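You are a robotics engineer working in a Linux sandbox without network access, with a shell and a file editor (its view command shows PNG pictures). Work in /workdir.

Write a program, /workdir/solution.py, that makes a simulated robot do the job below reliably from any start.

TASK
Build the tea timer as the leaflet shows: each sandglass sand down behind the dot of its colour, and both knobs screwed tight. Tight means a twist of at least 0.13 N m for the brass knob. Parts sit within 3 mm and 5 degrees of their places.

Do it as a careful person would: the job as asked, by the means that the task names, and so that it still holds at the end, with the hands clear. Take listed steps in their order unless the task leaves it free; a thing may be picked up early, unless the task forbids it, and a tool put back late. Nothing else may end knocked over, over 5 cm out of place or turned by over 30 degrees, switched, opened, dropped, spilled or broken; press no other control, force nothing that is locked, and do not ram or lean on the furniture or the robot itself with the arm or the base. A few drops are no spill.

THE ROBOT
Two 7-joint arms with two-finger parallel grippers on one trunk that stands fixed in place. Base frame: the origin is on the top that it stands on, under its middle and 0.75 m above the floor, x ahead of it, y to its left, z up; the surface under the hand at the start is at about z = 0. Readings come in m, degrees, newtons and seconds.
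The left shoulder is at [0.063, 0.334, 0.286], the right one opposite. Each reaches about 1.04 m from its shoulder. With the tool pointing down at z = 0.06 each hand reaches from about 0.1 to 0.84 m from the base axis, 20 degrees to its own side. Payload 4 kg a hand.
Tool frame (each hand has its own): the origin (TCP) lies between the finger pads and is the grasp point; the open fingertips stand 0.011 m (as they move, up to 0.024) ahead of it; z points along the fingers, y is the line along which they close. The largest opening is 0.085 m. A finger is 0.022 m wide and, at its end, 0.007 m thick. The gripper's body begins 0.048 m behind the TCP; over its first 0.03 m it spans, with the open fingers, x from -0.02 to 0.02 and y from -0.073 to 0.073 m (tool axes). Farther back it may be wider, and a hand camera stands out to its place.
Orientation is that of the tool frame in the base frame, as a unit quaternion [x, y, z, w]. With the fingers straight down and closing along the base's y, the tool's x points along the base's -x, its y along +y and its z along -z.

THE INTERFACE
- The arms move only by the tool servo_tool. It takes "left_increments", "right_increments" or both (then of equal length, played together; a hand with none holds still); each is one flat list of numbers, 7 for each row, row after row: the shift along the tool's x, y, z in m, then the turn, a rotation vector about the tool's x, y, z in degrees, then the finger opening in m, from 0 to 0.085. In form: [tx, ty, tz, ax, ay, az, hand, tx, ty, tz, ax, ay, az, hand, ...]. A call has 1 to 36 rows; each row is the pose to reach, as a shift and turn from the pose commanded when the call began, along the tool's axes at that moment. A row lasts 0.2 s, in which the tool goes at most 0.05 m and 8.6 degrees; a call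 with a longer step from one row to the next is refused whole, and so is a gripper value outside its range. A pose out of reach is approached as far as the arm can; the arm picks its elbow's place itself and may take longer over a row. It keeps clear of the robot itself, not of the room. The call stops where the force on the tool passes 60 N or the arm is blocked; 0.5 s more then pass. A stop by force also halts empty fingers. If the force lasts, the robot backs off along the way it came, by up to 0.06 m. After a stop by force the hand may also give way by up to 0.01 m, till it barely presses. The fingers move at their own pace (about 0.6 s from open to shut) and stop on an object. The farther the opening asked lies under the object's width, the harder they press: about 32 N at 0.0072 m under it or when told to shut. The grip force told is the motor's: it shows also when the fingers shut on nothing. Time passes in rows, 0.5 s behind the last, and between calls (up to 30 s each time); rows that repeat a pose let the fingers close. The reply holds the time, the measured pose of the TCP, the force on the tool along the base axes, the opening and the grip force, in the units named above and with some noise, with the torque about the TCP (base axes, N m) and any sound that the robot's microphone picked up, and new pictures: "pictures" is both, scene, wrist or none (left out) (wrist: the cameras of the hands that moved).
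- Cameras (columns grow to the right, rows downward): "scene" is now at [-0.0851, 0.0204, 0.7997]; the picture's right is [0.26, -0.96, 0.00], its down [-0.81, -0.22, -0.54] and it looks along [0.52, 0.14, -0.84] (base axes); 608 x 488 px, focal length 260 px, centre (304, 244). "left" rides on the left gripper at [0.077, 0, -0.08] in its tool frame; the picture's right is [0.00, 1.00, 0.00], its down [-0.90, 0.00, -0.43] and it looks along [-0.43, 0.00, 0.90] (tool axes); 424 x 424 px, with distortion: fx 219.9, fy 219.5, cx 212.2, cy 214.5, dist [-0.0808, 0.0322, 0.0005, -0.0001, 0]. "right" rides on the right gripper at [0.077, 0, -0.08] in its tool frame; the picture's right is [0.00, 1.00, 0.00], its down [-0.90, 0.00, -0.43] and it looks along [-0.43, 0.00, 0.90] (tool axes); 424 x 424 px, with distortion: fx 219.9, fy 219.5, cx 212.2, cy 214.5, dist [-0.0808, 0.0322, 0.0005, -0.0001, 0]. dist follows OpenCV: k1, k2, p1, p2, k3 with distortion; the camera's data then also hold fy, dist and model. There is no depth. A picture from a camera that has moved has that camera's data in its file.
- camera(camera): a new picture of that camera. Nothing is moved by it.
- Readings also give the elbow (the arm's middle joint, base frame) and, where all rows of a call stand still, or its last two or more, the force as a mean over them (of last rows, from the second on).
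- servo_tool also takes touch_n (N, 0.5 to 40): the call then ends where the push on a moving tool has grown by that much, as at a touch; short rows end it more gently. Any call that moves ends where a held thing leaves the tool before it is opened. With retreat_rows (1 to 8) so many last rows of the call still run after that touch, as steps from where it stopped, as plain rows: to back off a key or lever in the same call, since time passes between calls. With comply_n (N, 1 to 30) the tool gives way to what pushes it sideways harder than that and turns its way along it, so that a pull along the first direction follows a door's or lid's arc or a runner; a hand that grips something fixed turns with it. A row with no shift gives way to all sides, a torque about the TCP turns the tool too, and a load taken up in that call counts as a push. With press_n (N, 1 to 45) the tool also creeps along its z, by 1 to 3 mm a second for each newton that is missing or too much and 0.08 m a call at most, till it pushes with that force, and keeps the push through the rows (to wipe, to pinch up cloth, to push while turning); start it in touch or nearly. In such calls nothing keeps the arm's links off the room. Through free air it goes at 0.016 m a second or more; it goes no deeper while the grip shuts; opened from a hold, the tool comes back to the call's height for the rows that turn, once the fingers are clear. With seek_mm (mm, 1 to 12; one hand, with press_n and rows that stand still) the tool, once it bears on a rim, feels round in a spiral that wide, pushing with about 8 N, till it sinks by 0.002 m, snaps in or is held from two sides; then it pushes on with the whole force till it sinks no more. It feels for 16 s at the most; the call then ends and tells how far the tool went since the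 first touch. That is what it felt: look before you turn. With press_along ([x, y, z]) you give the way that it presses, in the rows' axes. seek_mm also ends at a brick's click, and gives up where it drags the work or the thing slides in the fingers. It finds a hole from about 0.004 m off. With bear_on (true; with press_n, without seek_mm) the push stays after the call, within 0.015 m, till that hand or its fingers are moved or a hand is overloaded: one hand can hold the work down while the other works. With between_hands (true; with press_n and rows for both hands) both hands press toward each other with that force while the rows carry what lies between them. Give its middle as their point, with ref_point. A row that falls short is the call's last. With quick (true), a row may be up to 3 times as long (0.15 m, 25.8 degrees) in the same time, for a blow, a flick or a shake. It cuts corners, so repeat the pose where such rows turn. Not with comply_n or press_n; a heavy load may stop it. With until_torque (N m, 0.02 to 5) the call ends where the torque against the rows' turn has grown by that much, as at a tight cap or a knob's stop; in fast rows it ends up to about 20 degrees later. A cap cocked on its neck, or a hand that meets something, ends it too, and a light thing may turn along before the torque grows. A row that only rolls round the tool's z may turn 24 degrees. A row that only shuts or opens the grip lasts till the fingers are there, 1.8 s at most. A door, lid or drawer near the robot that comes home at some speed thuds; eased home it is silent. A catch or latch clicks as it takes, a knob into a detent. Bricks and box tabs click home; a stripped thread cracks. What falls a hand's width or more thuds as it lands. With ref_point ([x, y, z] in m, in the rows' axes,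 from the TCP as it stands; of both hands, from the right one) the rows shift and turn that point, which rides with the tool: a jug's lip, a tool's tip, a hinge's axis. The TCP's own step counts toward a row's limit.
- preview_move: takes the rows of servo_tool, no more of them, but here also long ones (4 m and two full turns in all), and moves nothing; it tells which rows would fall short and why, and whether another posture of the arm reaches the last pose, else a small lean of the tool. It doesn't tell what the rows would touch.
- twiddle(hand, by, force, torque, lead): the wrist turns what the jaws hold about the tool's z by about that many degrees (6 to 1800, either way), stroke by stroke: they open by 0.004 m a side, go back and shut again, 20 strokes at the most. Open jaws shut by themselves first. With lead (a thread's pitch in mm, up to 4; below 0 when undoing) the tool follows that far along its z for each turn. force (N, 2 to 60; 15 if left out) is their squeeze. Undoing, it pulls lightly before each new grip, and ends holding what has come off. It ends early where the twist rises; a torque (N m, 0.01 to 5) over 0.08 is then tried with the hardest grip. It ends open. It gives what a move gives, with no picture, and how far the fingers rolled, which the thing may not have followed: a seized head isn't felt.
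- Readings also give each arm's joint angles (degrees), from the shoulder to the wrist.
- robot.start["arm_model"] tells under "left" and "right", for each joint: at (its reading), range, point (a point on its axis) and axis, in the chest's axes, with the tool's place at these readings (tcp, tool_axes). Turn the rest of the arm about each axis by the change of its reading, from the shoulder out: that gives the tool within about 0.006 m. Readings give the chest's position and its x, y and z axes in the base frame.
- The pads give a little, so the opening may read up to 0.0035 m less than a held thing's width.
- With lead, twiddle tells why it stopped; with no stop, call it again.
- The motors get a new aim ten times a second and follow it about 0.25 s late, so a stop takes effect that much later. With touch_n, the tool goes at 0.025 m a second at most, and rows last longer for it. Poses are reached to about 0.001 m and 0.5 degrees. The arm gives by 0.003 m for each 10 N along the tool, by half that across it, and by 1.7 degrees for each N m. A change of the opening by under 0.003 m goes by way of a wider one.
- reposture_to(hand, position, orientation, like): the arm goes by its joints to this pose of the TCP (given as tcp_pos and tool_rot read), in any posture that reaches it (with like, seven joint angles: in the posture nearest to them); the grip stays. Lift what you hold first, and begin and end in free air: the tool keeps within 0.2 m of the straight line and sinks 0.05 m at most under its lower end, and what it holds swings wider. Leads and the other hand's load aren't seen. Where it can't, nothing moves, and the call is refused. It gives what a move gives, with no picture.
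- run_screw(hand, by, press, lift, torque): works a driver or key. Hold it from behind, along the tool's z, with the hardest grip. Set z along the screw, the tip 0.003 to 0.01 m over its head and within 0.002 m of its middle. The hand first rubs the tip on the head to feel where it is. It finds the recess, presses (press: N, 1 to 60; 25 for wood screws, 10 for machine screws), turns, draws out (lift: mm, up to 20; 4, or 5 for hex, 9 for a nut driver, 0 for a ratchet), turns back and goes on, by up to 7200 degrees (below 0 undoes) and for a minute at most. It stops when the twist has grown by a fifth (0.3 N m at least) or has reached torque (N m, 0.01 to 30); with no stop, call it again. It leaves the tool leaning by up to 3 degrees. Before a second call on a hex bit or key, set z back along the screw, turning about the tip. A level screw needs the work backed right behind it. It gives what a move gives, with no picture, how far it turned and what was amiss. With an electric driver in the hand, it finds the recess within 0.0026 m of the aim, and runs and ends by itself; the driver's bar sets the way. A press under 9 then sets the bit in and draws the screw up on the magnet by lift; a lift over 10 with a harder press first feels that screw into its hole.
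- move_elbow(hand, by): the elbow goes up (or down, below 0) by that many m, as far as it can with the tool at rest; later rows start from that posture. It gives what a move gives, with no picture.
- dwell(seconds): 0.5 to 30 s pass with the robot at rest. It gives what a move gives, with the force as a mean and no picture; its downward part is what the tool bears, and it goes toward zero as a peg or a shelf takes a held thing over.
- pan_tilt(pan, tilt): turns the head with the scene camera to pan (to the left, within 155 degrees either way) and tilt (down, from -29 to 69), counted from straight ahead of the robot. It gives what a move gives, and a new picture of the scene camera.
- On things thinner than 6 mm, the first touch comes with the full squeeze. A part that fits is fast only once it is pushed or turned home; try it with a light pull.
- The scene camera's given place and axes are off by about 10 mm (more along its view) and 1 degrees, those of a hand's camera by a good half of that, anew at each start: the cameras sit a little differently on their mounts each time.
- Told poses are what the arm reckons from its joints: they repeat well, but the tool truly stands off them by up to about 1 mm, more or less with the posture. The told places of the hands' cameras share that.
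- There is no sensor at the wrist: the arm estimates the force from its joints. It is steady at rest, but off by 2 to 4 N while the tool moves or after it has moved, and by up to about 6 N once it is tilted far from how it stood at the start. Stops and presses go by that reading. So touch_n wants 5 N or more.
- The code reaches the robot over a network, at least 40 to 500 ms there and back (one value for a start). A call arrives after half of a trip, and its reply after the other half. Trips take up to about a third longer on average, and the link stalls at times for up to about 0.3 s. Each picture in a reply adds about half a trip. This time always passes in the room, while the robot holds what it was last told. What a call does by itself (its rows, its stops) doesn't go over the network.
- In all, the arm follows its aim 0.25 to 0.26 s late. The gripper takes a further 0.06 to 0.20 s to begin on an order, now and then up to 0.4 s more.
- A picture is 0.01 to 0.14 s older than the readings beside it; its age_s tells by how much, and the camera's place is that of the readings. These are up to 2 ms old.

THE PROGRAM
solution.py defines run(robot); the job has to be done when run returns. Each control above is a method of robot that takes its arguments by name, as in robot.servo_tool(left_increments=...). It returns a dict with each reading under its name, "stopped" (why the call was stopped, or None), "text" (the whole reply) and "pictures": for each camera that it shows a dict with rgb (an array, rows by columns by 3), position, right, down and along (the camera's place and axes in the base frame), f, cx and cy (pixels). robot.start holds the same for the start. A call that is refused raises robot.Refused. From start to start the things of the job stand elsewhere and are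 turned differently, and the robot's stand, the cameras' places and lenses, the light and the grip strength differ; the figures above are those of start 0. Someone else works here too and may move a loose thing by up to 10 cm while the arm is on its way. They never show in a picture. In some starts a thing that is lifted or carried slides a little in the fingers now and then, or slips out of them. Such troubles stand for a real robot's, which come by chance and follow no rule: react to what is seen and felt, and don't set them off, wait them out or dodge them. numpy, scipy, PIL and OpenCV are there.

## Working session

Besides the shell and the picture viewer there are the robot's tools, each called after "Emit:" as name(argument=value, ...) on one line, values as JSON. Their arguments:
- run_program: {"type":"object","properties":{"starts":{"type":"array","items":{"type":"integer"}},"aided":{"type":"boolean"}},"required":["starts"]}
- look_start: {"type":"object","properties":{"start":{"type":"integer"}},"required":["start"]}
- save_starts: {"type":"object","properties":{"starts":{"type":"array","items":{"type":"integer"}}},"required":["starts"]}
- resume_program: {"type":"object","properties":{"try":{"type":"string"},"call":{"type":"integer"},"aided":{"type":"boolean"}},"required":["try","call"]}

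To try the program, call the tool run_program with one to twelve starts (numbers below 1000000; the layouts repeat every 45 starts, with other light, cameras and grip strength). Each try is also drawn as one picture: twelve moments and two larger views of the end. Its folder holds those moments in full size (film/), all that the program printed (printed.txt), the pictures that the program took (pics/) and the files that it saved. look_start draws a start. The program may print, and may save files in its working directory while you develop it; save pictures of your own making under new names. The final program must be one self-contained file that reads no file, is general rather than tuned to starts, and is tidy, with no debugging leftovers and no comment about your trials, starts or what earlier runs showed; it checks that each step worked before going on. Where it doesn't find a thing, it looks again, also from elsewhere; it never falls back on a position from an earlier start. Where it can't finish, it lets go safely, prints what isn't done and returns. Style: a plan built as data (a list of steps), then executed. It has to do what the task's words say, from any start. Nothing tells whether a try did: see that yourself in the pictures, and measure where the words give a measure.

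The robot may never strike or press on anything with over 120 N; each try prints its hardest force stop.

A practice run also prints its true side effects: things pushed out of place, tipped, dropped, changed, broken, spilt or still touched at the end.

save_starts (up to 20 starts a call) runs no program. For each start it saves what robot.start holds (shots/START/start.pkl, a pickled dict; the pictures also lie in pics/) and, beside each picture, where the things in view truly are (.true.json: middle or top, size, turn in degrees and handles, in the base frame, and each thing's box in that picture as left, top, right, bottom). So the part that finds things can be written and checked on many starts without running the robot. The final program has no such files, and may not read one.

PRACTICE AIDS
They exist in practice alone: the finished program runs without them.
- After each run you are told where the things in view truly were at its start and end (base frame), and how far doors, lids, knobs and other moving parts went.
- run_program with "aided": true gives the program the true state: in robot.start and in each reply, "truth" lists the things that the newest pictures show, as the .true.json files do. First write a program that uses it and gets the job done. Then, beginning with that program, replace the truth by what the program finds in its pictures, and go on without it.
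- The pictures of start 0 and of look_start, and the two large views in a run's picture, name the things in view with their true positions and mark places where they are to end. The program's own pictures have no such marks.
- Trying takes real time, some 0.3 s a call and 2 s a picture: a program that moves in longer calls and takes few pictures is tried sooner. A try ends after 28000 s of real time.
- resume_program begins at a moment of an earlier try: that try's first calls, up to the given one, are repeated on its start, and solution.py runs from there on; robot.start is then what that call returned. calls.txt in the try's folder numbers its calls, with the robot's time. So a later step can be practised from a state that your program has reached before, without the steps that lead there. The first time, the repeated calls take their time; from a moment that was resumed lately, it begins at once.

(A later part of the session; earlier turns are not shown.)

View /workdir/v/a.png

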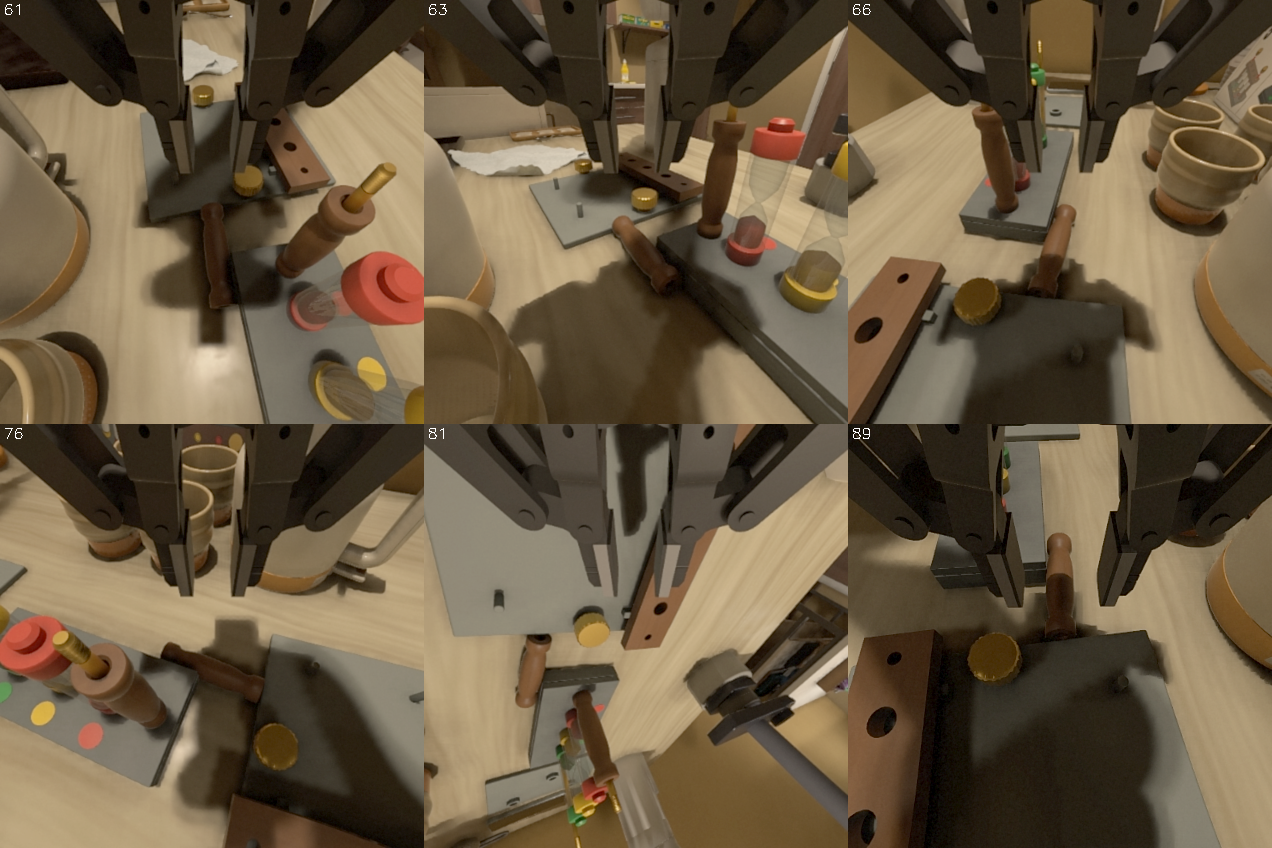

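```bash
cd /workdir && ls && wc -l src/*.py && diff -r src src_022 && echo same
```

```text
build.py
dev
mont.py
pics
runs
shots
solution.py
src
src_013
src_014
src_015
src_016
src_017
src_019
src_022
start0
tab.py
v
   40 src/00_head.py
  106 src/10_geometry.py
  140 src/20_arm.py
  196 src/30_view.py
  144 src/40_parts.py
  127 src/45_find.py
  228 src/50_rig.py
  243 src/60_bench.py
  464 src/70_job.py
   38 src/80_plan.py
 1726 total
same
```

```bash
cd /workdir && cat dev/x_drop.py dev/x_push.py && cat build.py
```

```text
# practice only: lets each part go once, at a random moment after it was picked, and skips the screwing
_LIMIT[:]=[3200,22]
PLAN[:]=[s for s in PLAN if s.action is not Job.tighten]
_rng=np.random.default_rng(int(time.time()*1000)%100000+__import__('os').getpid()); _D=dict(budget=None,count=Counter())
_pick=Job.pick
def _p(s,*a):
    _pick(s,*a); k=s.held.kind; _D['count'][k]+=1
    _D['budget']=_rng.choice([0,_rng.uniform(3,30),_rng.uniform(3,30),_rng.uniform(30,110)]) if _D['count'][k]==1 and _rng.random()<0.85 or k is KNOB and _D['count'][k]==3 else None
Job.pick=_p
_sw=Rig._swing
def _s(s,hand,start,end):
    if _D['budget'] is None or not len(s.load[hand]): return _sw(s,hand,start,end)
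    way=np.abs(end-start).max()
    if way<=_D['budget']:
        b=_D['budget']; _D['budget']=None; r=_sw(s,hand,start,end); _D['budget']=b-way; return r
    f=_D['budget']/way; _D['budget']=None; mid=start+f*(end-start); _sw(s,hand,start,mid)
    more=np.linspace(mid,mid+(end-start)*min(1-f,10/way),5)[1:]; T=s.arms[hand].frames(more)[2]
    steps=np.linalg.inv(s.arms[hand].frames(mid)[2])@T if f else np.tile(np.eye(4),(4,1,1))
    o=s.opening[hand]; s.opening[hand]=R.job.held.kind.width+0.005; R.say('DROP',R.job.held.kind.name,R.job.held_pose()[:3,3]*1000)
    s.rows(hand,steps); s.hold_still(hand,2); s.grip(hand,o); raise Trouble('dropped')
Rig._swing=_s
_ins=Job.gauge
def _g(s,*a): _D['budget']=None; return _ins(s,*a)
Job.gauge=_g
print=(lambda raw:lambda *a,**k:None if str(a[0]).endswith('dropped.') else raw(*a,**k))(print)
# practice only (after x_log, x_drop): now and then makes a dropped part that lies low count as untakeable, so that it is pushed
_choose=Job.choose; _F=Counter(); _W=[0]
def _c(s,part,seat):
    k=part.kind
    if not _W[0] and _D['count'][k]==1 and part.pose[2,3]<0.035 and not _F[k] and k is not PLATE and part.merit:
        _F[k]+=1
        if _rng.random()<0.6: R.say('FORCED push',k.name); return NO_PICK
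    return _choose(s,part,seat)
Job.choose=_c
#!/usr/bin/env python
"""build.py [extra files...]: concatenates src/*.py (and dev extras) into solution.py"""
import glob,sys,os
os.chdir(os.path.dirname(os.path.abspath(__file__)))
lib=''.join(open(f).read() for f in sorted(glob.glob('src/*.py'))).rstrip()+'\n'
open('dev/lib.py','w').write(lib)
open('solution.py','w').write(lib+''.join('\n\n'+open(f).read() for f in sys.argv[1:]))
print(len(lib.splitlines()),'lines')
```

```bash
cd /workdir && python build.py dev/x_log.py dev/x_drop.py dev/x_push.py && python -c "import ast;ast.parse(open('solution.py').read())" && cat dev/x_log.py | head -80
```

```text
1726 lines
import pickle,time,traceback,functools
np.set_printoptions(precision=1,suppress=True,linewidth=250)
_run=run
_TN={'pillar':'turned pillar','top plate':'walnut top plate'}
class _Abort(BaseException): pass
class _Rec:
    def __init__(s,r,save=True):
        s.r=r; s.Refused=r.Refused; s.start=r.start; s.n=0; s.truth={}; s.t=0; s.pics=0; s.raises=0; s.seen={}; s.handled=set(); s.lastheld=0
        s.f=open('tape.pkl','wb') if save else None; s.g=open('snaps.pkl','wb') if save else None; s.log=open('log.txt','w'); s.dump(('start',{},dict(r.start)))
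    def dump(s,x):
        if s.f: pickle.dump(x,s.f); s.f.flush()
    def say(s,*a): print(f'[{s.n} t{s.t:.0f}]',*a,file=s.log,flush=True)
    def __getattr__(s,name):
        def call(**a):
            s.n+=1
            if s.t>_LIMIT[0] or s.raises>_LIMIT[1]: raise _Abort()
            try: rep=getattr(s.r,name)(**a)
            except s.Refused as e: s.dump((name,a,str(e))); s.say('REFUSED',name,e); raise
            s.dump((name,a,dict(rep))); s.t=rep.get('time_s',s.t)
            if name=='camera':
                s.pics+=1; new={}
                for t in rep.get('truth') or []: new.setdefault(t['name'],[]).append(t)
                held=s.job.held and _TN.get(s.job.held.kind.name,s.job.held.kind.name)
                for k,v in new.items():
                    for t in v:
                        old=s.seen.setdefault(k,[]); d=min([length(np.array(t['centre'])-u) for u in old],default=0); old.append(np.array(t['centre']))
                        if d>0.008 and k!=held and k not in s.handled and (k not in('turned pillar','brass knob','stoneware cup') or s.pics>25): s.say('MOVED',k,round(d*1000),t['centre'],t.get('tilt'))
                s.handled={held} if held else s.handled if s.job.bench.foot is not None and s.n-s.lastheld<8 else set()
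                if held: s.lastheld=s.n
                for k,v in new.items(): s.truth[k]=(v+[t for t in s.truth.get(k,[]) if all(length(np.array(t['centre'])-u['centre'])>0.02 for u in v)])[:2 if k in('turned pillar','brass knob') else 1]
            if rep.get('stopped') and 'changed by as much' not in rep['stopped']: s.say('STOP',name,rep['stopped'][:150])
            for l in rep.get('text','').split('\n'):
                if any(k in l.lower() for k in('sound','thud','heard','click','crack','sank','felt','short')) and 'changed by as much' not in l: s.say('TXT',l[:170])
            return rep
        return call
    def err(s,kind,pose):
        ts=s.truth.get(_TN.get(kind.name,kind.name))
        if not ts: return ''
        t=min(ts,key=lambda t:length(pose[:3,3]-t['centre']))
        return f"err{(pose[:3,3]-t['centre'])*1000} tilt {angle(pose[:3,2],Z):.0f}/{t['tilt']}"
    def snapshot(s,name,a):
        if not s.g: return
        j=s.job; b=j.bench; r=j.rig; seat=lambda x:(x.kind.name,*x[1:])
        d=dict(n=s.n,name=name,seat=seat(a[0]) if a and isinstance(a[0],Seat) else None,mounts=b.mounts,room=[tuple(x) for x in b.room],unseen=[tuple(x) for x in b.unseen],foot=b.foot,colours=b.colours,unused=[k.name for k in b.unused],
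               loose=[seat(x) for x in b.loose],built=[seat(x) for x in b.built.values()],held=j.held and (j.held.hand,j.held.kind.name,j.held.pose),last=j.last_place,origin=j.origin,correction=j.correction,opening=r.opening)
        pickle.dump(d,s.g); s.g.flush()
_LIMIT=[2300,7]
def _hook(cls,name,after,snap=False):
    raw=getattr(cls,name)
    def f(self,*a,**k):
        if snap: R.snapshot(name,a)
        try: r=raw(self,*a,**k)
        except Trouble as e:
            if not getattr(e,'said',0): R.say('RAISE',name,e); e.said=1
            if name in('build','tighten','survey'): R.raises+=1
            raise
        after(self,r,*a,**k); return r
    setattr(cls,name,f)
def _install():
    global fit,borne_out
    rawfit=fit; rawb=borne_out; R.bs=[]
    def fit(*a,**k):
        r=rawfit(*a,**k); R.last=r; return r
    def borne_out(*a):
        r=rawb(*a); R.bs.append(r); return r
    def bs():
        r='/'.join(f'{b:.2f}' for b in R.bs[:2])+(f' wide {np.reshape(R.bs[2:],(-1,2)).mean(1).max():.2f}' if R.bs[2:] and len(R.bs)%2==0 else ''); R.bs.clear(); return r
    _hook(Job,'__init__',lambda s,*a:setattr(R,'job',s))
    _hook(Bench,'calibrate',lambda s,r,h:R.say('calib',h,s.mounts[h][:3]*1000,np.degrees(s.mounts[h][3:]),s.foot[:3,3]*1000,round(R.last.support,2)))
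    _hook(Bench,'review',lambda s,r,v,*a:R.say('review',len(v),' | '.join(f'{x.kind.name} {x.merit:.2f} {R.err(x.kind,x.pose)}' for x in r)),True)
    _hook(Bench,'track_foot',lambda s,r,*a:setattr(R,'foot',f"foot {s.foot[:2,3]*1000} {np.degrees(rotation_vector(s.foot))[2]:.1f} s{R.last.support:.2f}") or r or R.say('  LOST',R.foot),True)
    _hook(Job,'choose',lambda s,r,p,*a:p.merit and R.say('choose',p.kind.name,p.pose[:3,3]*1000,r.hand,round(r.cost,1),*(() if r.hand is None else ('lean',round(angle(r.way.pose[:3,2],-p.pose[:3,2])),'open',round(r.opening*1000)))))
    _hook(Job,'pick',lambda s,r,*a:R.say('picked',s.held.hand,'open',s.rig.state[s.held.hand+'_opening'],'grip',s.rig.state[s.held.hand+'_grip_force'],'in hand',s.held.pose[:3,3]*1000,np.degrees(s.held.pose[:3,2])),True)
    _hook(Job,'gauge',lambda s,r,seat:R.say('  gauge',R.foot,'part',bs(),s.held.pose[:3,3]*1000,np.degrees(s.held.pose[0,2]).round(1),'off',(s.held_pose()[:3,3]-s.bench.seat_pose(seat)[:3,3])*1000,R.err(seat.kind,s.held_pose())),True)
    st=lambda s:('F',np.array(s.rig.state[s.held.hand+'_ft_force']),'at',s.held_pose()[:3,3]*1000)
    _hook(Job,'lower',lambda s,r,seat:R.say('  lower',bool(s.rig.state['stopped']),round((s.height()-seat.height)*1000,1),*st(s)))
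    _hook(Job,'press',lambda s,r,**k:R.say('  PRESS',k,*st(s)))
    _hook(Bench,'seated',lambda s,r,seat,v:R.say('seated',seat.kind.name[:3],r,round(R.last.support,2),(R.last.pose[:3,3]-s.seat_pose(seat)[:3,3])*1000,R.err(seat.kind,R.last.pose),R.foot),True)
    _hook(Job,'hand_over',lambda s,r,*a:R.say('handed over',s.held.hand,bs(),'open',s.rig.state[s.held.hand+'_opening'],s.held.pose[:3,3]*1000,np.degrees(s.held.pose[:3,2])),True)
    _hook(Job,'let_go',lambda s,r,*a:R.say('  let go',s.last_place*1000))
```

```bash
cd /workdir && cat src/70_job.py src/80_plan.py
```

```text
# ---------------------------------------------------------------- the job

HOVER = 0.06          # the hand comes and goes along its own axis, from this far back
NEAR = 0.04           # and it goes the last of that way by touch
LIFT = 0.07
OVERHEAD = 0.155      # parts are carried in with their lower end this high
PEEK = 0.06           # the plate comes in this far beside the row, which it would hide from the hand's camera
UNDER_PLATE = 0.08    # the height at which a camera at the side looks past the plate and the fingers that hold it
SQUEEZE = 0.009       # the opening asked for lies this much under a part's width
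LEVEL, ASLANT = 0.1, 0.3  # slopes of the line along which the fingers close
TIGHT = 0.2           # N m
PITCH = 0.001
DETOUR = 6.0          # the cost of a pass from hand to hand
MEETING_POINTS = ((0.3, 0, 0.27), (0.38, 0, 0.34))
# The tool's poses for a push with the shut fingers, in a frame at the fingertips whose x is the way of the push.
PUSHERS = np.array([shift(Y * side) @ turn(X, roll) @ turn(Y, 180 + pitch) @ turn(Z, twist) @ shift(-Z * fingertip(0))
                    for side in (0, 0.007, -0.007) for twist in range(0, 360, 90)
                    for roll, pitch in itertools.product(range(-45, 46, 15), repeat=2)])

# A part in the fingers: the hand, its kind and its pose in the tool frame.
Held = namedtuple("Held", "hand kind pose")
# A way to pick a part up, the opening of the fingers as they come, and whether that grasp suits the seat.
Pick = namedtuple("Pick", "cost hand way opening direct")
NO_PICK = Pick(np.inf, None, OUT_OF_REACH, None, False)


def cheapest(*options):
    return min(options, key=lambda option: option.cost)


def spun(kind, poses, slope=LEVEL):
    """The poses turned about the part's axis in every way that lets the fingers close within this slope."""
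    poses = np.array(poses)
    level = poses if kind is PLATE else along(poses[:, :3, 3], poses[:, :3, 2])
    every = (level[:, None] @ turn(Z, kind.spins)).reshape(-1, 4, 4)
    return every[(np.abs(every[:, 2, 2]) > 0.9) | (np.abs(every[:, 2, 1]) < slope)]


def between_pads(pose):
    """The pose in the tool frame that a part takes as the pads shut on it."""
    return shift(pose[:3, 3] * (1, 0, 1)) @ turn(Y, np.degrees(np.arctan2(pose[0, 2], pose[2, 2])))


def core(kind):
    """Points along the middle of a part, so that balls of 15 mm round them cover it."""
    return points_mm(range(-75, 76, 15), (-9, 9), [0]) if kind is PLATE else kind.solid.half * np.linspace(-0.8, 0.8, 7)[:, None]


def pushes(part, things):
    """The free ways to push a lying part along or across itself, shortest first: the shift and the tool's poses behind it."""
    kind, pose, _ = part
    x, y, _ = pose[:3, 0 if abs(pose[2, 2]) > 0.6 else 2]
    frames = shift(pose[:3, 3]) @ turn(Z, np.degrees(np.arctan2(y, x)) + np.arange(0, 360, 45 if kind is KNOB else 90))
    for way, frame in itertools.product((0.05, 0.08, 0.11), frames):
        move = way * frame[:3, 0]
        gaps = distance(carry(pose, core(kind)) + np.linspace(0 * move, move, 12)[:, None], things).min(-1)
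        if gaps.min() > min(gaps[0], 0.015) - 0.002:
            rear = carry(np.linalg.inv(frame) @ pose, kind.surface)[:, 0].min()
            tools = frame @ shift((rear - 0.014, 0, -0.001)) @ PUSHERS
            yield shift(move), tools[ball_gaps(tools, hand_balls(0), [placed(kind, pose)]).min(-1) > 0.001]


class Job:
    def __init__(self, robot, plan):
        self.bench = Bench(robot, [step.seat.kind for step in plan if step.action is Job.build])
        self.rig = self.bench.rig
        self.held = None
        self.origin = None       # where the held part was picked up
        self.last_place = None   # where a part was last left or lost
        self.correction = None   # of the watching camera's place, for as long as it stays there

    def survey(self, _):
        self.bench.survey()
        self.last_place = self.bench.foot[:3, 3]

    # ---- picking

    def way_down(self, hand, kind, in_hand, goals, approach):
        """The best way to set a part down at one of the goals, from a place that lies `approach` off it, and to leave it."""
        tools = spun(kind, goals) @ np.linalg.inv(in_hand)
        return self.rig.easiest(hand, tools, [shift(approach) @ tools, backed(tools, HOVER)],
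                                hand_balls(kind.width + 0.007), self.rig.obstacles(hand, alone=True))

    def way_to_seat(self, hand, in_hand, seat):
        goal = self.bench.seat_pose(seat)
        approach = (OVERHEAD - lowest(seat.kind, goal)) * Z + PEEK * (seat.kind is PLATE) * self.bench.foot[:3, 0]
        return self.way_down(hand, seat.kind, in_hand, [goal], approach)

    def way_up(self, hand, part, grasp):
        """The best way to pick a part up with this grasp, from above. In a tight spot the fingers come narrow, or aslant too."""
        kind, best = part.kind, NO_PICK
        things, solids = self.bench.solids()[1:], self.rig.obstacles(hand, alone=True)
        for extra, slack, slope in ((0, 0.018, LEVEL), (1.5, 0.008, LEVEL), (5, 0.008, ASLANT)):
            tools, opening = spun(kind, [part.pose], slope) @ grasp.pose, kind.width + slack
            can_shut = ball_gaps(tools, hand_balls(kind.width), things).min(-1) > 0
            tools = tools[can_shut & (angle(tools[:, :3, 2], -Z) < 48)]
            if len(tools) and extra < best.cost - 1:
                way = self.rig.easiest(hand, tools, [backed(tools, HOVER), raised(tools, LIFT)], hand_balls(opening), solids)
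                best = cheapest(best, Pick(way.cost + extra + grasp.cost, hand, way, opening, False))
        return best

    def choose(self, part, seat):
        """The best pick: one that takes the part straight to its seat, or else any that gets it off the table."""
        best = NO_PICK
        with self.bench.without(part):
            for grasp, hand in itertools.product(part.kind.grasps, HANDS):
                pick = self.way_up(hand, part, grasp) if grasp.cost + 1 < best.cost else NO_PICK
                if pick.cost < best.cost:
                    down = self.way_to_seat(hand, np.linalg.inv(grasp.pose), seat)
                    best = cheapest(best, pick._replace(cost=pick.cost + down.cost, direct=True))
            for grasp, hand in itertools.product(part.kind.holds, HANDS):
                if grasp.cost + DETOUR < best.cost:
                    pick = self.way_up(hand, part, grasp)
                    best = cheapest(best, pick._replace(cost=pick.cost + DETOUR))
        return best

    def way_out(self, part, seat):
        """The hand, its way and the shift for a push that takes a part out of a tight spot, to where it can be picked."""
        with self.bench.without(part):
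            for move, tools in pushes(part, self.rig.stand + self.bench.solids()[1:]):
                ends = [backed(tools, HOVER), move @ tools, backed(move @ tools, HOVER)]
                hand, way = self.rig.either_hand(tools, ends, hand_balls(0))
                if np.isfinite(way.cost) and self.choose(part._replace(pose=move @ part.pose), seat).hand:
                    return hand, way, move
        raise NoWay(f"no hand can take the {part.kind.name} as it lies, nor push it free")

    def push_free(self, part, seat):
        rig, (hand, way, move) = self.rig, self.way_out(part, seat)
        rig.park(other(hand))
        rig.grip(hand, 0.0)
        rig.travel(hand, way.ends[0])
        if not rig.slide(hand, way.pose, 0.003, touch_n=7):
            rig.slide(hand, move @ way.pose, 0.004, touch_n=8)
        pushed = shift((rig.pose(hand) - way.pose)[:3, 3] * (1, 1, 0)) @ part.pose
        self.bench.forget(part)
        self.bench.loose.append(part._replace(pose=pushed))
        self.last_place = pushed[:3, 3]
        rig.slide(hand, backed(rig.pose(hand), HOVER), 0.008)
        rig.grip(hand, part.kind.width)

    def close_on(self, hand, kind, tool, leeway):
        """Moves the open fingers in by touch and shuts them. They may stop short by the leeway, but not grip askew."""
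        rig, opening = self.rig, self.rig.opening[hand]
        rig.slide(hand, backed(tool, NEAR))
        if rig.slide(hand, tool, 0.003, touch_n=7):
            rig.slide(hand, backed(rig.pose(hand), 0.002))
        arrived = length(rig.pose(hand)[:3, 3] - tool[:3, 3]) < leeway
        if not (arrived and -0.005 < rig.grip(hand, kind.width - SQUEEZE) - kind.width < 0.0015):
            rig.grip(hand, opening)
            rig.slide(hand, backed(rig.pose(hand), HOVER), 0.008)
            raise Trouble(f"the fingers did not get round the {kind.name}")

    def pick(self, part, views, pick):
        rig, bench, hand, kind = self.rig, self.bench, pick.hand, part.kind
        rig.park(other(hand))
        rig.grip(hand, pick.opening)
        rig.travel(hand, pick.way.ends[0])
        rig.slide(hand, backed(pick.way.pose, NEAR), 0.005)
        self.last_place = part.pose[:3, 3]
        with bench.without(part):
            view, solids = bench.snap(hand), bench.solids()
        if fit(kind.pieces, part.pose, [view], (2, 2, 1, 0.3, 0.3, 1), solids, spans=(3, 2)).support < 0.2:
            raise Trouble(f"the {kind.name} is no longer where it was seen")
        again = fit(kind.pieces, part.pose, views + [view], (2, 2, 2, 0.01, 0.01, 0.01), solids, spans=(3, 2, 2))
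        self.close_on(hand, kind, shift(again.pose[:3, 3] - part.pose[:3, 3]) @ pick.way.pose, 0.009)
        bench.forget(part)
        bench.unused.remove(kind)
        self.hold(hand, kind, between_pads(np.linalg.inv(rig.pose(hand)) @ again.pose))
        self.origin = again.pose
        rig.slide(hand, raised(rig.pose(hand), 0.02), 0.004)
        rig.slide(hand, raised(rig.pose(hand), LIFT - 0.02))
        if distance(self.origin[:3, 3], bench.timer()) < 0.005:
            self.lift_off()
        self.check_grip()

    def hold(self, hand, kind, pose):
        self.held = Held(hand, kind, pose)
        self.rig.load[hand] = np.insert(carry(pose, core(kind)), 3, 0.015, axis=1)

    def held_pose(self):
        return self.rig.pose(self.held.hand) @ self.held.pose

    def height(self):
        return self.held_pose()[2, 3]

    def empty_hand(self):
        self.last_place = self.held_pose()[:3, 3]
        self.bench.unused.append(self.held.kind)
        self.rig.load[self.held.hand], self.held = NOTHING, None

    def let_go(self):
        """Opens the fingers just clear of the part and draws the hand back."""
        hand, kind, _ = self.held
        self.empty_hand()
        self.rig.grip(hand, kind.width + 0.007)
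        self.rig.slide(hand, backed(self.rig.pose(hand), HOVER), 0.008)

    def check_grip(self):
        hand, kind, _ = self.held
        if self.rig.state[hand + "_opening"] < kind.width - 0.006:
            self.empty_hand()
            self.rig.grip(hand, kind.width)
            raise Trouble(f"the {kind.name} slipped out of the fingers")

    def measure(self, views):
        """Finds anew how the part sits between the pads, where it may have slid or swung."""
        hand, kind, pose = self.held
        tool, timer = self.rig.pose(hand), self.bench.timer()

        def fitted(start, slid, swung):
            askew = 0.2 if kind is PLATE else 0.6 * swung
            found = fit(kind.pieces, start, views, (slid, 0.5, 1.5 * slid, askew, swung, askew), timer, tool).pose
            return Fit(found, np.mean([borne_out(kind.pieces, found, view, timer) for view in views]))

        found = fitted(tool @ pose, 1.8, 1 if kind is KNOB else 2)
        if found.support < FOUND:
            starts = [raised(tool, -sunk) @ turn(Y, swung) @ pose for sunk in (0, 0.007) for swung in range(-35, 36, 7)]
            wide = max((fitted(start, 3, 5) for start in starts), key=lambda found: found.support)
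            found = wide if wide.support > max(found.support + 0.12, 0.4) else found
        if found.support > 0.2:
            self.hold(hand, kind, np.linalg.inv(tool) @ found.pose)

    def meeting(self, seat):
        """The ways of the giving and of the taking hand to a place in the air where the part can pass between them."""
        rig, (giver, kind, pose) = self.rig, self.held
        taker, room = other(giver), rig.stand + rig.scenery()
        grasp = min(kind.grasps, key=lambda grasp: grasp.cost + self.way_to_seat(taker, np.linalg.inv(grasp.pose), seat).cost)
        places = np.array([shift(point) @ leaning for point in MEETING_POINTS for leaning in leanings((20, 45, 65, 90), 30)])
        parts = places[:, None] @ turn(Z, kind.spins)
        gives, takes = parts @ np.linalg.inv(pose), parts @ grasp.pose
        rough = sum(rig.arms[hand].postures(tools[:, ::2], room)[1].min((1, 2)) for hand, tools in ((giver, gives), (taker, takes)))
        best = (OUT_OF_REACH, OUT_OF_REACH)
        for i in np.argsort(rough)[:20]:
            give = rig.easiest(giver, gives[i], [backed(gives[i], HOVER)], rig.balls(giver), room)
            if give.cost < best[0].cost + best[1].cost:
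                arm = [solid for joints in (give.joints, *give.ends) for solid in rig.arms[giver].solids(joints, kind.width)]
                take = rig.easiest(taker, takes[i], [backed(takes[i], HOVER)], hand_balls(kind.width + 0.012), room + arm)
                best = min(best, (give, take), key=lambda pair: pair[0].cost + pair[1].cost)
        if not np.isfinite(best[1].cost):
            raise NoWay(f"the hands cannot pass the {kind.name} between them")
        return best

    def hand_over(self, seat):
        """Passes the part to the other hand, which takes it the way its seat needs."""
        rig, (giver, kind, pose) = self.rig, self.held
        taker, (give, take) = other(giver), self.meeting(seat)
        rig.park(taker)
        rig.travel(giver, give.joints)
        rig.grip(taker, kind.width + 0.012)
        rig.travel(taker, take.ends[0])
        self.check_grip()
        self.measure([self.bench.snap(taker)])
        self.close_on(taker, kind, self.held_pose() @ np.linalg.inv(give.pose @ pose) @ take.pose, 0.004)
        in_hand = np.linalg.inv(rig.pose(taker)) @ self.held_pose()
        self.let_go()
        self.bench.unused.remove(kind)
        self.hold(taker, kind, between_pads(in_hand))
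        self.check_grip()

    def put_aside(self):
        """Sets a part that is still in the fingers down before or behind the foot, or else where it came from."""
        if not self.held:
            return
        rig, bench, (hand, kind, pose) = self.rig, self.bench, self.held
        rests = [np.eye(4)] + ([] if kind is PLATE else leanings([90], 45))
        spots = np.array([[bench.foot @ shift((x, y, 0)) for y in (0, 0.05, -0.05)] for x in (-0.085, 0.085)])
        goals = spots[:, :, None] @ np.array([raised(rest, -lowest(kind, rest)) @ turn(Z, 90) for rest in rests])
        before, behind = (row[distance(carry(row, core(kind)), rig.stand + bench.solids()[1:]).min(-1) > 0.025] for row in goals)
        ways = (self.way_down(hand, kind, pose, raised(places, 0.006), LIFT * Z)
                for places in (before, behind, self.origin[None]) if len(places))
        way = next((way for way in ways if np.isfinite(way.cost)), None)
        if not way:
            raise NoWay(f"there is no place to put the {kind.name} down")
        rig.park(other(hand))
        rig.travel(hand, way.ends[0])
        self.check_grip()
        rig.slide(hand, raised(way.pose, 0.015))
        rig.slide(hand, raised(way.pose, -0.012), 0.0015, touch_n=6)
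        self.check_grip()
        bench.loose.append(Sighting(kind, self.held_pose(), 0.0))
        self.let_go()

    def fetch(self, seat):
        """Gets a part into a hand that can bring it to its seat."""
        part, views = self.bench.locate(seat.kind, self.last_place)
        pick = self.choose(part, seat)
        if not pick.hand:
            if part.pose[2, 3] < 0.035:
                self.push_free(part, seat)
            raise Trouble(f"no hand could take the {part.kind.name} as it was")
        self.pick(part, views, pick)
        if not pick.direct:
            self.hand_over(seat)

    # ---- placing

    def bring(self, seat):
        """Carries the held part over its seat, and has the other hand's camera watch from the side."""
        rig, bench, (hand, kind, pose) = self.rig, self.bench, self.held
        rig.park(other(hand))
        way = self.way_to_seat(hand, pose, seat)
        if not np.isfinite(way.cost):
            raise NoWay(f"the {kind.name} cannot be brought to its seat as it is held")
        rig.travel(hand, way.ends[0])
        self.check_grip()
        watched = UNDER_PLATE if kind is PLATE else lowest(kind, shift(Z * seat.entry)) + 0.01
        target = bench.seat_pose(seat._replace(height=watched))[:3, 3]
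        reserved = [solid for joints in (way.joints, way.ends[1]) for solid in rig.arms[hand].solids(joints, kind.width)]
        self.correction = None
        for reach in (0.21, 0.35):
            if rig.face(other(hand), target, reach, (45, 58, 70), lambda rays: 3 - 3 * np.abs(rays @ way.pose[:3, 1]), reserved):
                break

    def gauge(self, seat):
        """Measures the held part against the timer, as the holding arm reckons both. Gives the watching camera's view."""
        bench, (hand, kind, _) = self.bench, self.held
        watch, own = bench.snap(other(hand)), bench.snap(hand)
        correction, watch.sway = (np.eye(4), ADRIFT) if self.correction is None else (self.correction, ANCHORED)
        watch.told, screens = correction @ watch.told, [placed(kind, self.held_pose())]
        if bench.shows_foot([watch, own], screens):
            if not bench.track_foot([watch, own], screens):
                raise FootMoved("the foot is no longer where it was seen")
            self.correction = bench.anchor(watch, bench.seat_pose(seat)[:3, 3], screens) @ correction
        own.sway, own.fringe = MM, 2.0
        self.measure([watch, own])
        return watch

    def aim(self, seat, height):
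        """The tool's pose that holds the part straight over its seat, its middle at this height."""
        goal = self.bench.seat_pose(seat._replace(height=height))
        spin_now = np.degrees(rotation_vector(np.linalg.inv(goal) @ self.held_pose()))[2]
        if self.held.kind is PLATE:
            spin_now = 180 * np.round(spin_now / 180)
        return goal @ turn(Z, spin_now) @ np.linalg.inv(self.held.pose)

    def align(self, seat):
        """Brings the part over its entry, till a fresh look has next to nothing to correct."""
        for _ in range(4):
            self.rig.slide(self.held.hand, self.aim(seat, seat.entry + 0.007), 0.008)
            self.check_grip()
            before = self.aim(seat, seat.entry)
            view = self.gauge(seat)
            if length(self.aim(seat, seat.entry)[:3, 3] - before[:3, 3]) < 0.0015:
                break
        return view

    def lower(self, seat):
        """Lowers the part till it touches, slowly where it enters and where it comes to sit."""
        for height, stride in ((seat.entry - 0.004, 0.001), (seat.height + 0.004, 0.003), (seat.height - 0.006, 0.001)):
            if height < self.height() and self.rig.slide(self.held.hand, self.aim(seat, height), stride, touch_n=6):
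                break
        self.check_grip()

    def press(self, **options):
        """Presses the part down gently, and tells whether that made it sink."""
        hand, before = self.held.hand, self.height()
        self.rig.hold_still(hand, 6, press_n=8, press_along=(-self.rig.pose(hand)[2, :3]).tolist(), **options)
        self.rig.call("dwell", seconds=0.5)
        self.check_grip()
        return self.height() < before - 0.002

    def sink(self, seat, seek):
        """Works the part down for as long as it sinks. Where it sticks, it may feel round within `seek` mm."""
        for _ in range(5):
            self.lower(seat)
            if self.height() < seat.height + 0.002 or not (self.press() or seek and self.press(seek_mm=seek)):
                return

    def lift_off(self):
        hand, kind, _ = self.held
        self.rig.slide(hand, raised(self.rig.pose(hand), OVERHEAD - lowest(kind, self.held_pose())), 0.005)

    def insert(self, seat):
        hand, kind, _ = self.held
        self.bring(seat)
        self.gauge(seat)
        self.rig.slide(hand, self.aim(seat, self.height()), 0.005)
        for seek in (0, 2, 3, 4):
            if self.height() > seat.entry - 0.004:
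                view = self.align(seat)
                if kind.sign(kind, self.held_pose(), view, []) < -0.5:
                    self.hold(hand, kind, self.held.pose @ turn(X, 180))
                    break
            self.sink(seat, seek)
            self.gauge(seat)
            off = self.held_pose()[:3, 3] - self.bench.seat_pose(seat)[:3, 3]
            if length(off[:2]) > 0.004 and self.height() < seat.entry - 0.004:
                break
            if off[2] < 0.0022:
                return
        self.lift_off()
        raise Trouble(f"the {kind.name} does not go in as it is held")

    def build(self, seat):
        self.put_aside()
        self.fetch(seat)
        try:
            self.insert(seat)
        except FootMoved:
            self.lift_off()
            self.bench.find_foot(other(self.held.hand))
            self.insert(seat)
        self.let_go()
        self.bench.unused.remove(seat.kind)
        self.bench.built[seat[:2]] = seat
        self.bench.verify([seat], [self.bench.snap(hand) for hand in HANDS])

    def check_row(self, _):
        """Looks whether the sandglasses and pillars still stand, for as long as no plate holds them."""
        bench, row = self.bench, list(self.bench.built.values())
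        if row and all(seat.kind is not PLATE for seat in row):
            bench.verify(row, bench.inspect(bench.foot[:3, 3] + row[0].height * Z, 0.22))

    # ---- screwing

    def tighten(self, seat):
        rig, bench = self.rig, self.bench
        grasp, opening = raised(cheapest(*KNOB.grasps).pose, 0.0015), KNOB.width + 0.012
        tools = spun(KNOB, [bench.seat_pose(seat)]) @ grasp
        hand, way = rig.either_hand(tools, [backed(tools, HOVER), tools @ turn(Z, 170)], hand_balls(opening))
        if not np.isfinite(way.cost):
            raise NoWay("no hand can turn the knob")
        on_foot = np.linalg.inv(bench.foot) @ way.pose
        rig.park(other(hand))
        rig.grip(hand, opening)
        for _ in range(4):
            rig.travel(hand, way.ends[0])
            if not bench.track_foot([bench.snap(hand)]):
                bench.find_foot(hand)
                raise FootMoved("the foot is no longer where it was seen")
            tool = bench.foot @ on_foot
            rig.slide(hand, backed(tool, NEAR))
            rig.slide(hand, tool, 0.003, touch_n=7)
            stopped = rig.call("twiddle", hand=hand, by=1260, force=15, torque=TIGHT, lead=PITCH / MM)
            rig.opening[hand] = rig.state[hand + "_opening"]
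            rig.slide(hand, backed(rig.pose(hand), HOVER))
            if stopped:
                break
        if "torque asked for" not in str(stopped):
            raise Trouble(f"the knob does not come tight: {stopped}")
        if not bench.seated(seat, bench.inspect(bench.seat_pose(seat)[:3, 3], 0.2)):
            raise Trouble("the knob is not down on the plate")
        bench.built[seat[:2]] = seat

    # ---- leaving off

    def recover(self):
        """After trouble: empties the hands, draws the arms back and looks whether the row has suffered."""
        for action in (self.settle, self.finish, self.check_row):
            with contextlib.suppress(Trouble):
                action(None)

    def settle(self, _):
        """Lets a falling part come to rest, and notes whether one has left the fingers."""
        self.rig.call("dwell", seconds=1)
        if self.held:
            self.check_grip()

    def finish(self, _):
        self.put_aside()
        for hand in HANDS:
            self.rig.park(hand)


# ---------------------------------------------------------------- the plan

# Steps of one stage may come in any order; a stage begins only when the one before it is done.
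Step = namedtuple("Step", "stage what action seat")
RODS = ("left rod", "right rod")
TRIES = 6

PLAN = [
    Step(1, "find the foot and the parts", Job.survey, None),
    *[Step(2, f"stand the {colour} sandglass behind its dot", Job.build, Seat(GLASSES[colour], colour, 0.072, 0.0665))
      for colour in GLASS_COLOURS],
    *[Step(3, f"slip a pillar over the {rod}", Job.build, Seat(PILLAR, rod, 0.1735, 0.0665)) for rod in RODS],
    Step(4, "see that the row still stands", Job.check_row, None),
    Step(5, "lay the top plate on", Job.build, Seat(PLATE, "middle", 0.1365, 0.1145)),
    *[Step(6, f"set a knob on the {rod}", Job.build, Seat(KNOB, rod, 0.1405, 0.135)) for rod in RODS],
    *[Step(7, f"screw the knob on the {rod} tight", Job.tighten, Seat(KNOB, rod, 0.135, 0.129)) for rod in RODS],
    Step(8, "take the hands away", Job.finish, None),
]


def run(robot):
    """Works through the plan. A step that fails twice lets the others of its stage go first; one that is undone comes again."""
    job, done, tries = Job(robot, PLAN), [], Counter()
    while pending := [step for step in PLAN if step not in done]:
        step = min(pending, key=lambda step: (step.stage, tries[step] // 2))
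        try:
            step.action(job, step.seat)
            done.append(step)
        except Trouble as trouble:
            tries[step] += 1
            print(f"Try {tries[step]} to {step.what}: {trouble}.")
            job.recover()
            done = [step for step in done if not step.seat or step.seat[:2] in job.bench.built]
            if tries[step] == TRIES or isinstance(trouble, Missing):
                left = [step.what for step in PLAN if step not in done and (step.seat or tries[step])]
                print(f"Not done: {'; '.join(left)}.")
                return
    print("The tea timer is built.")
```

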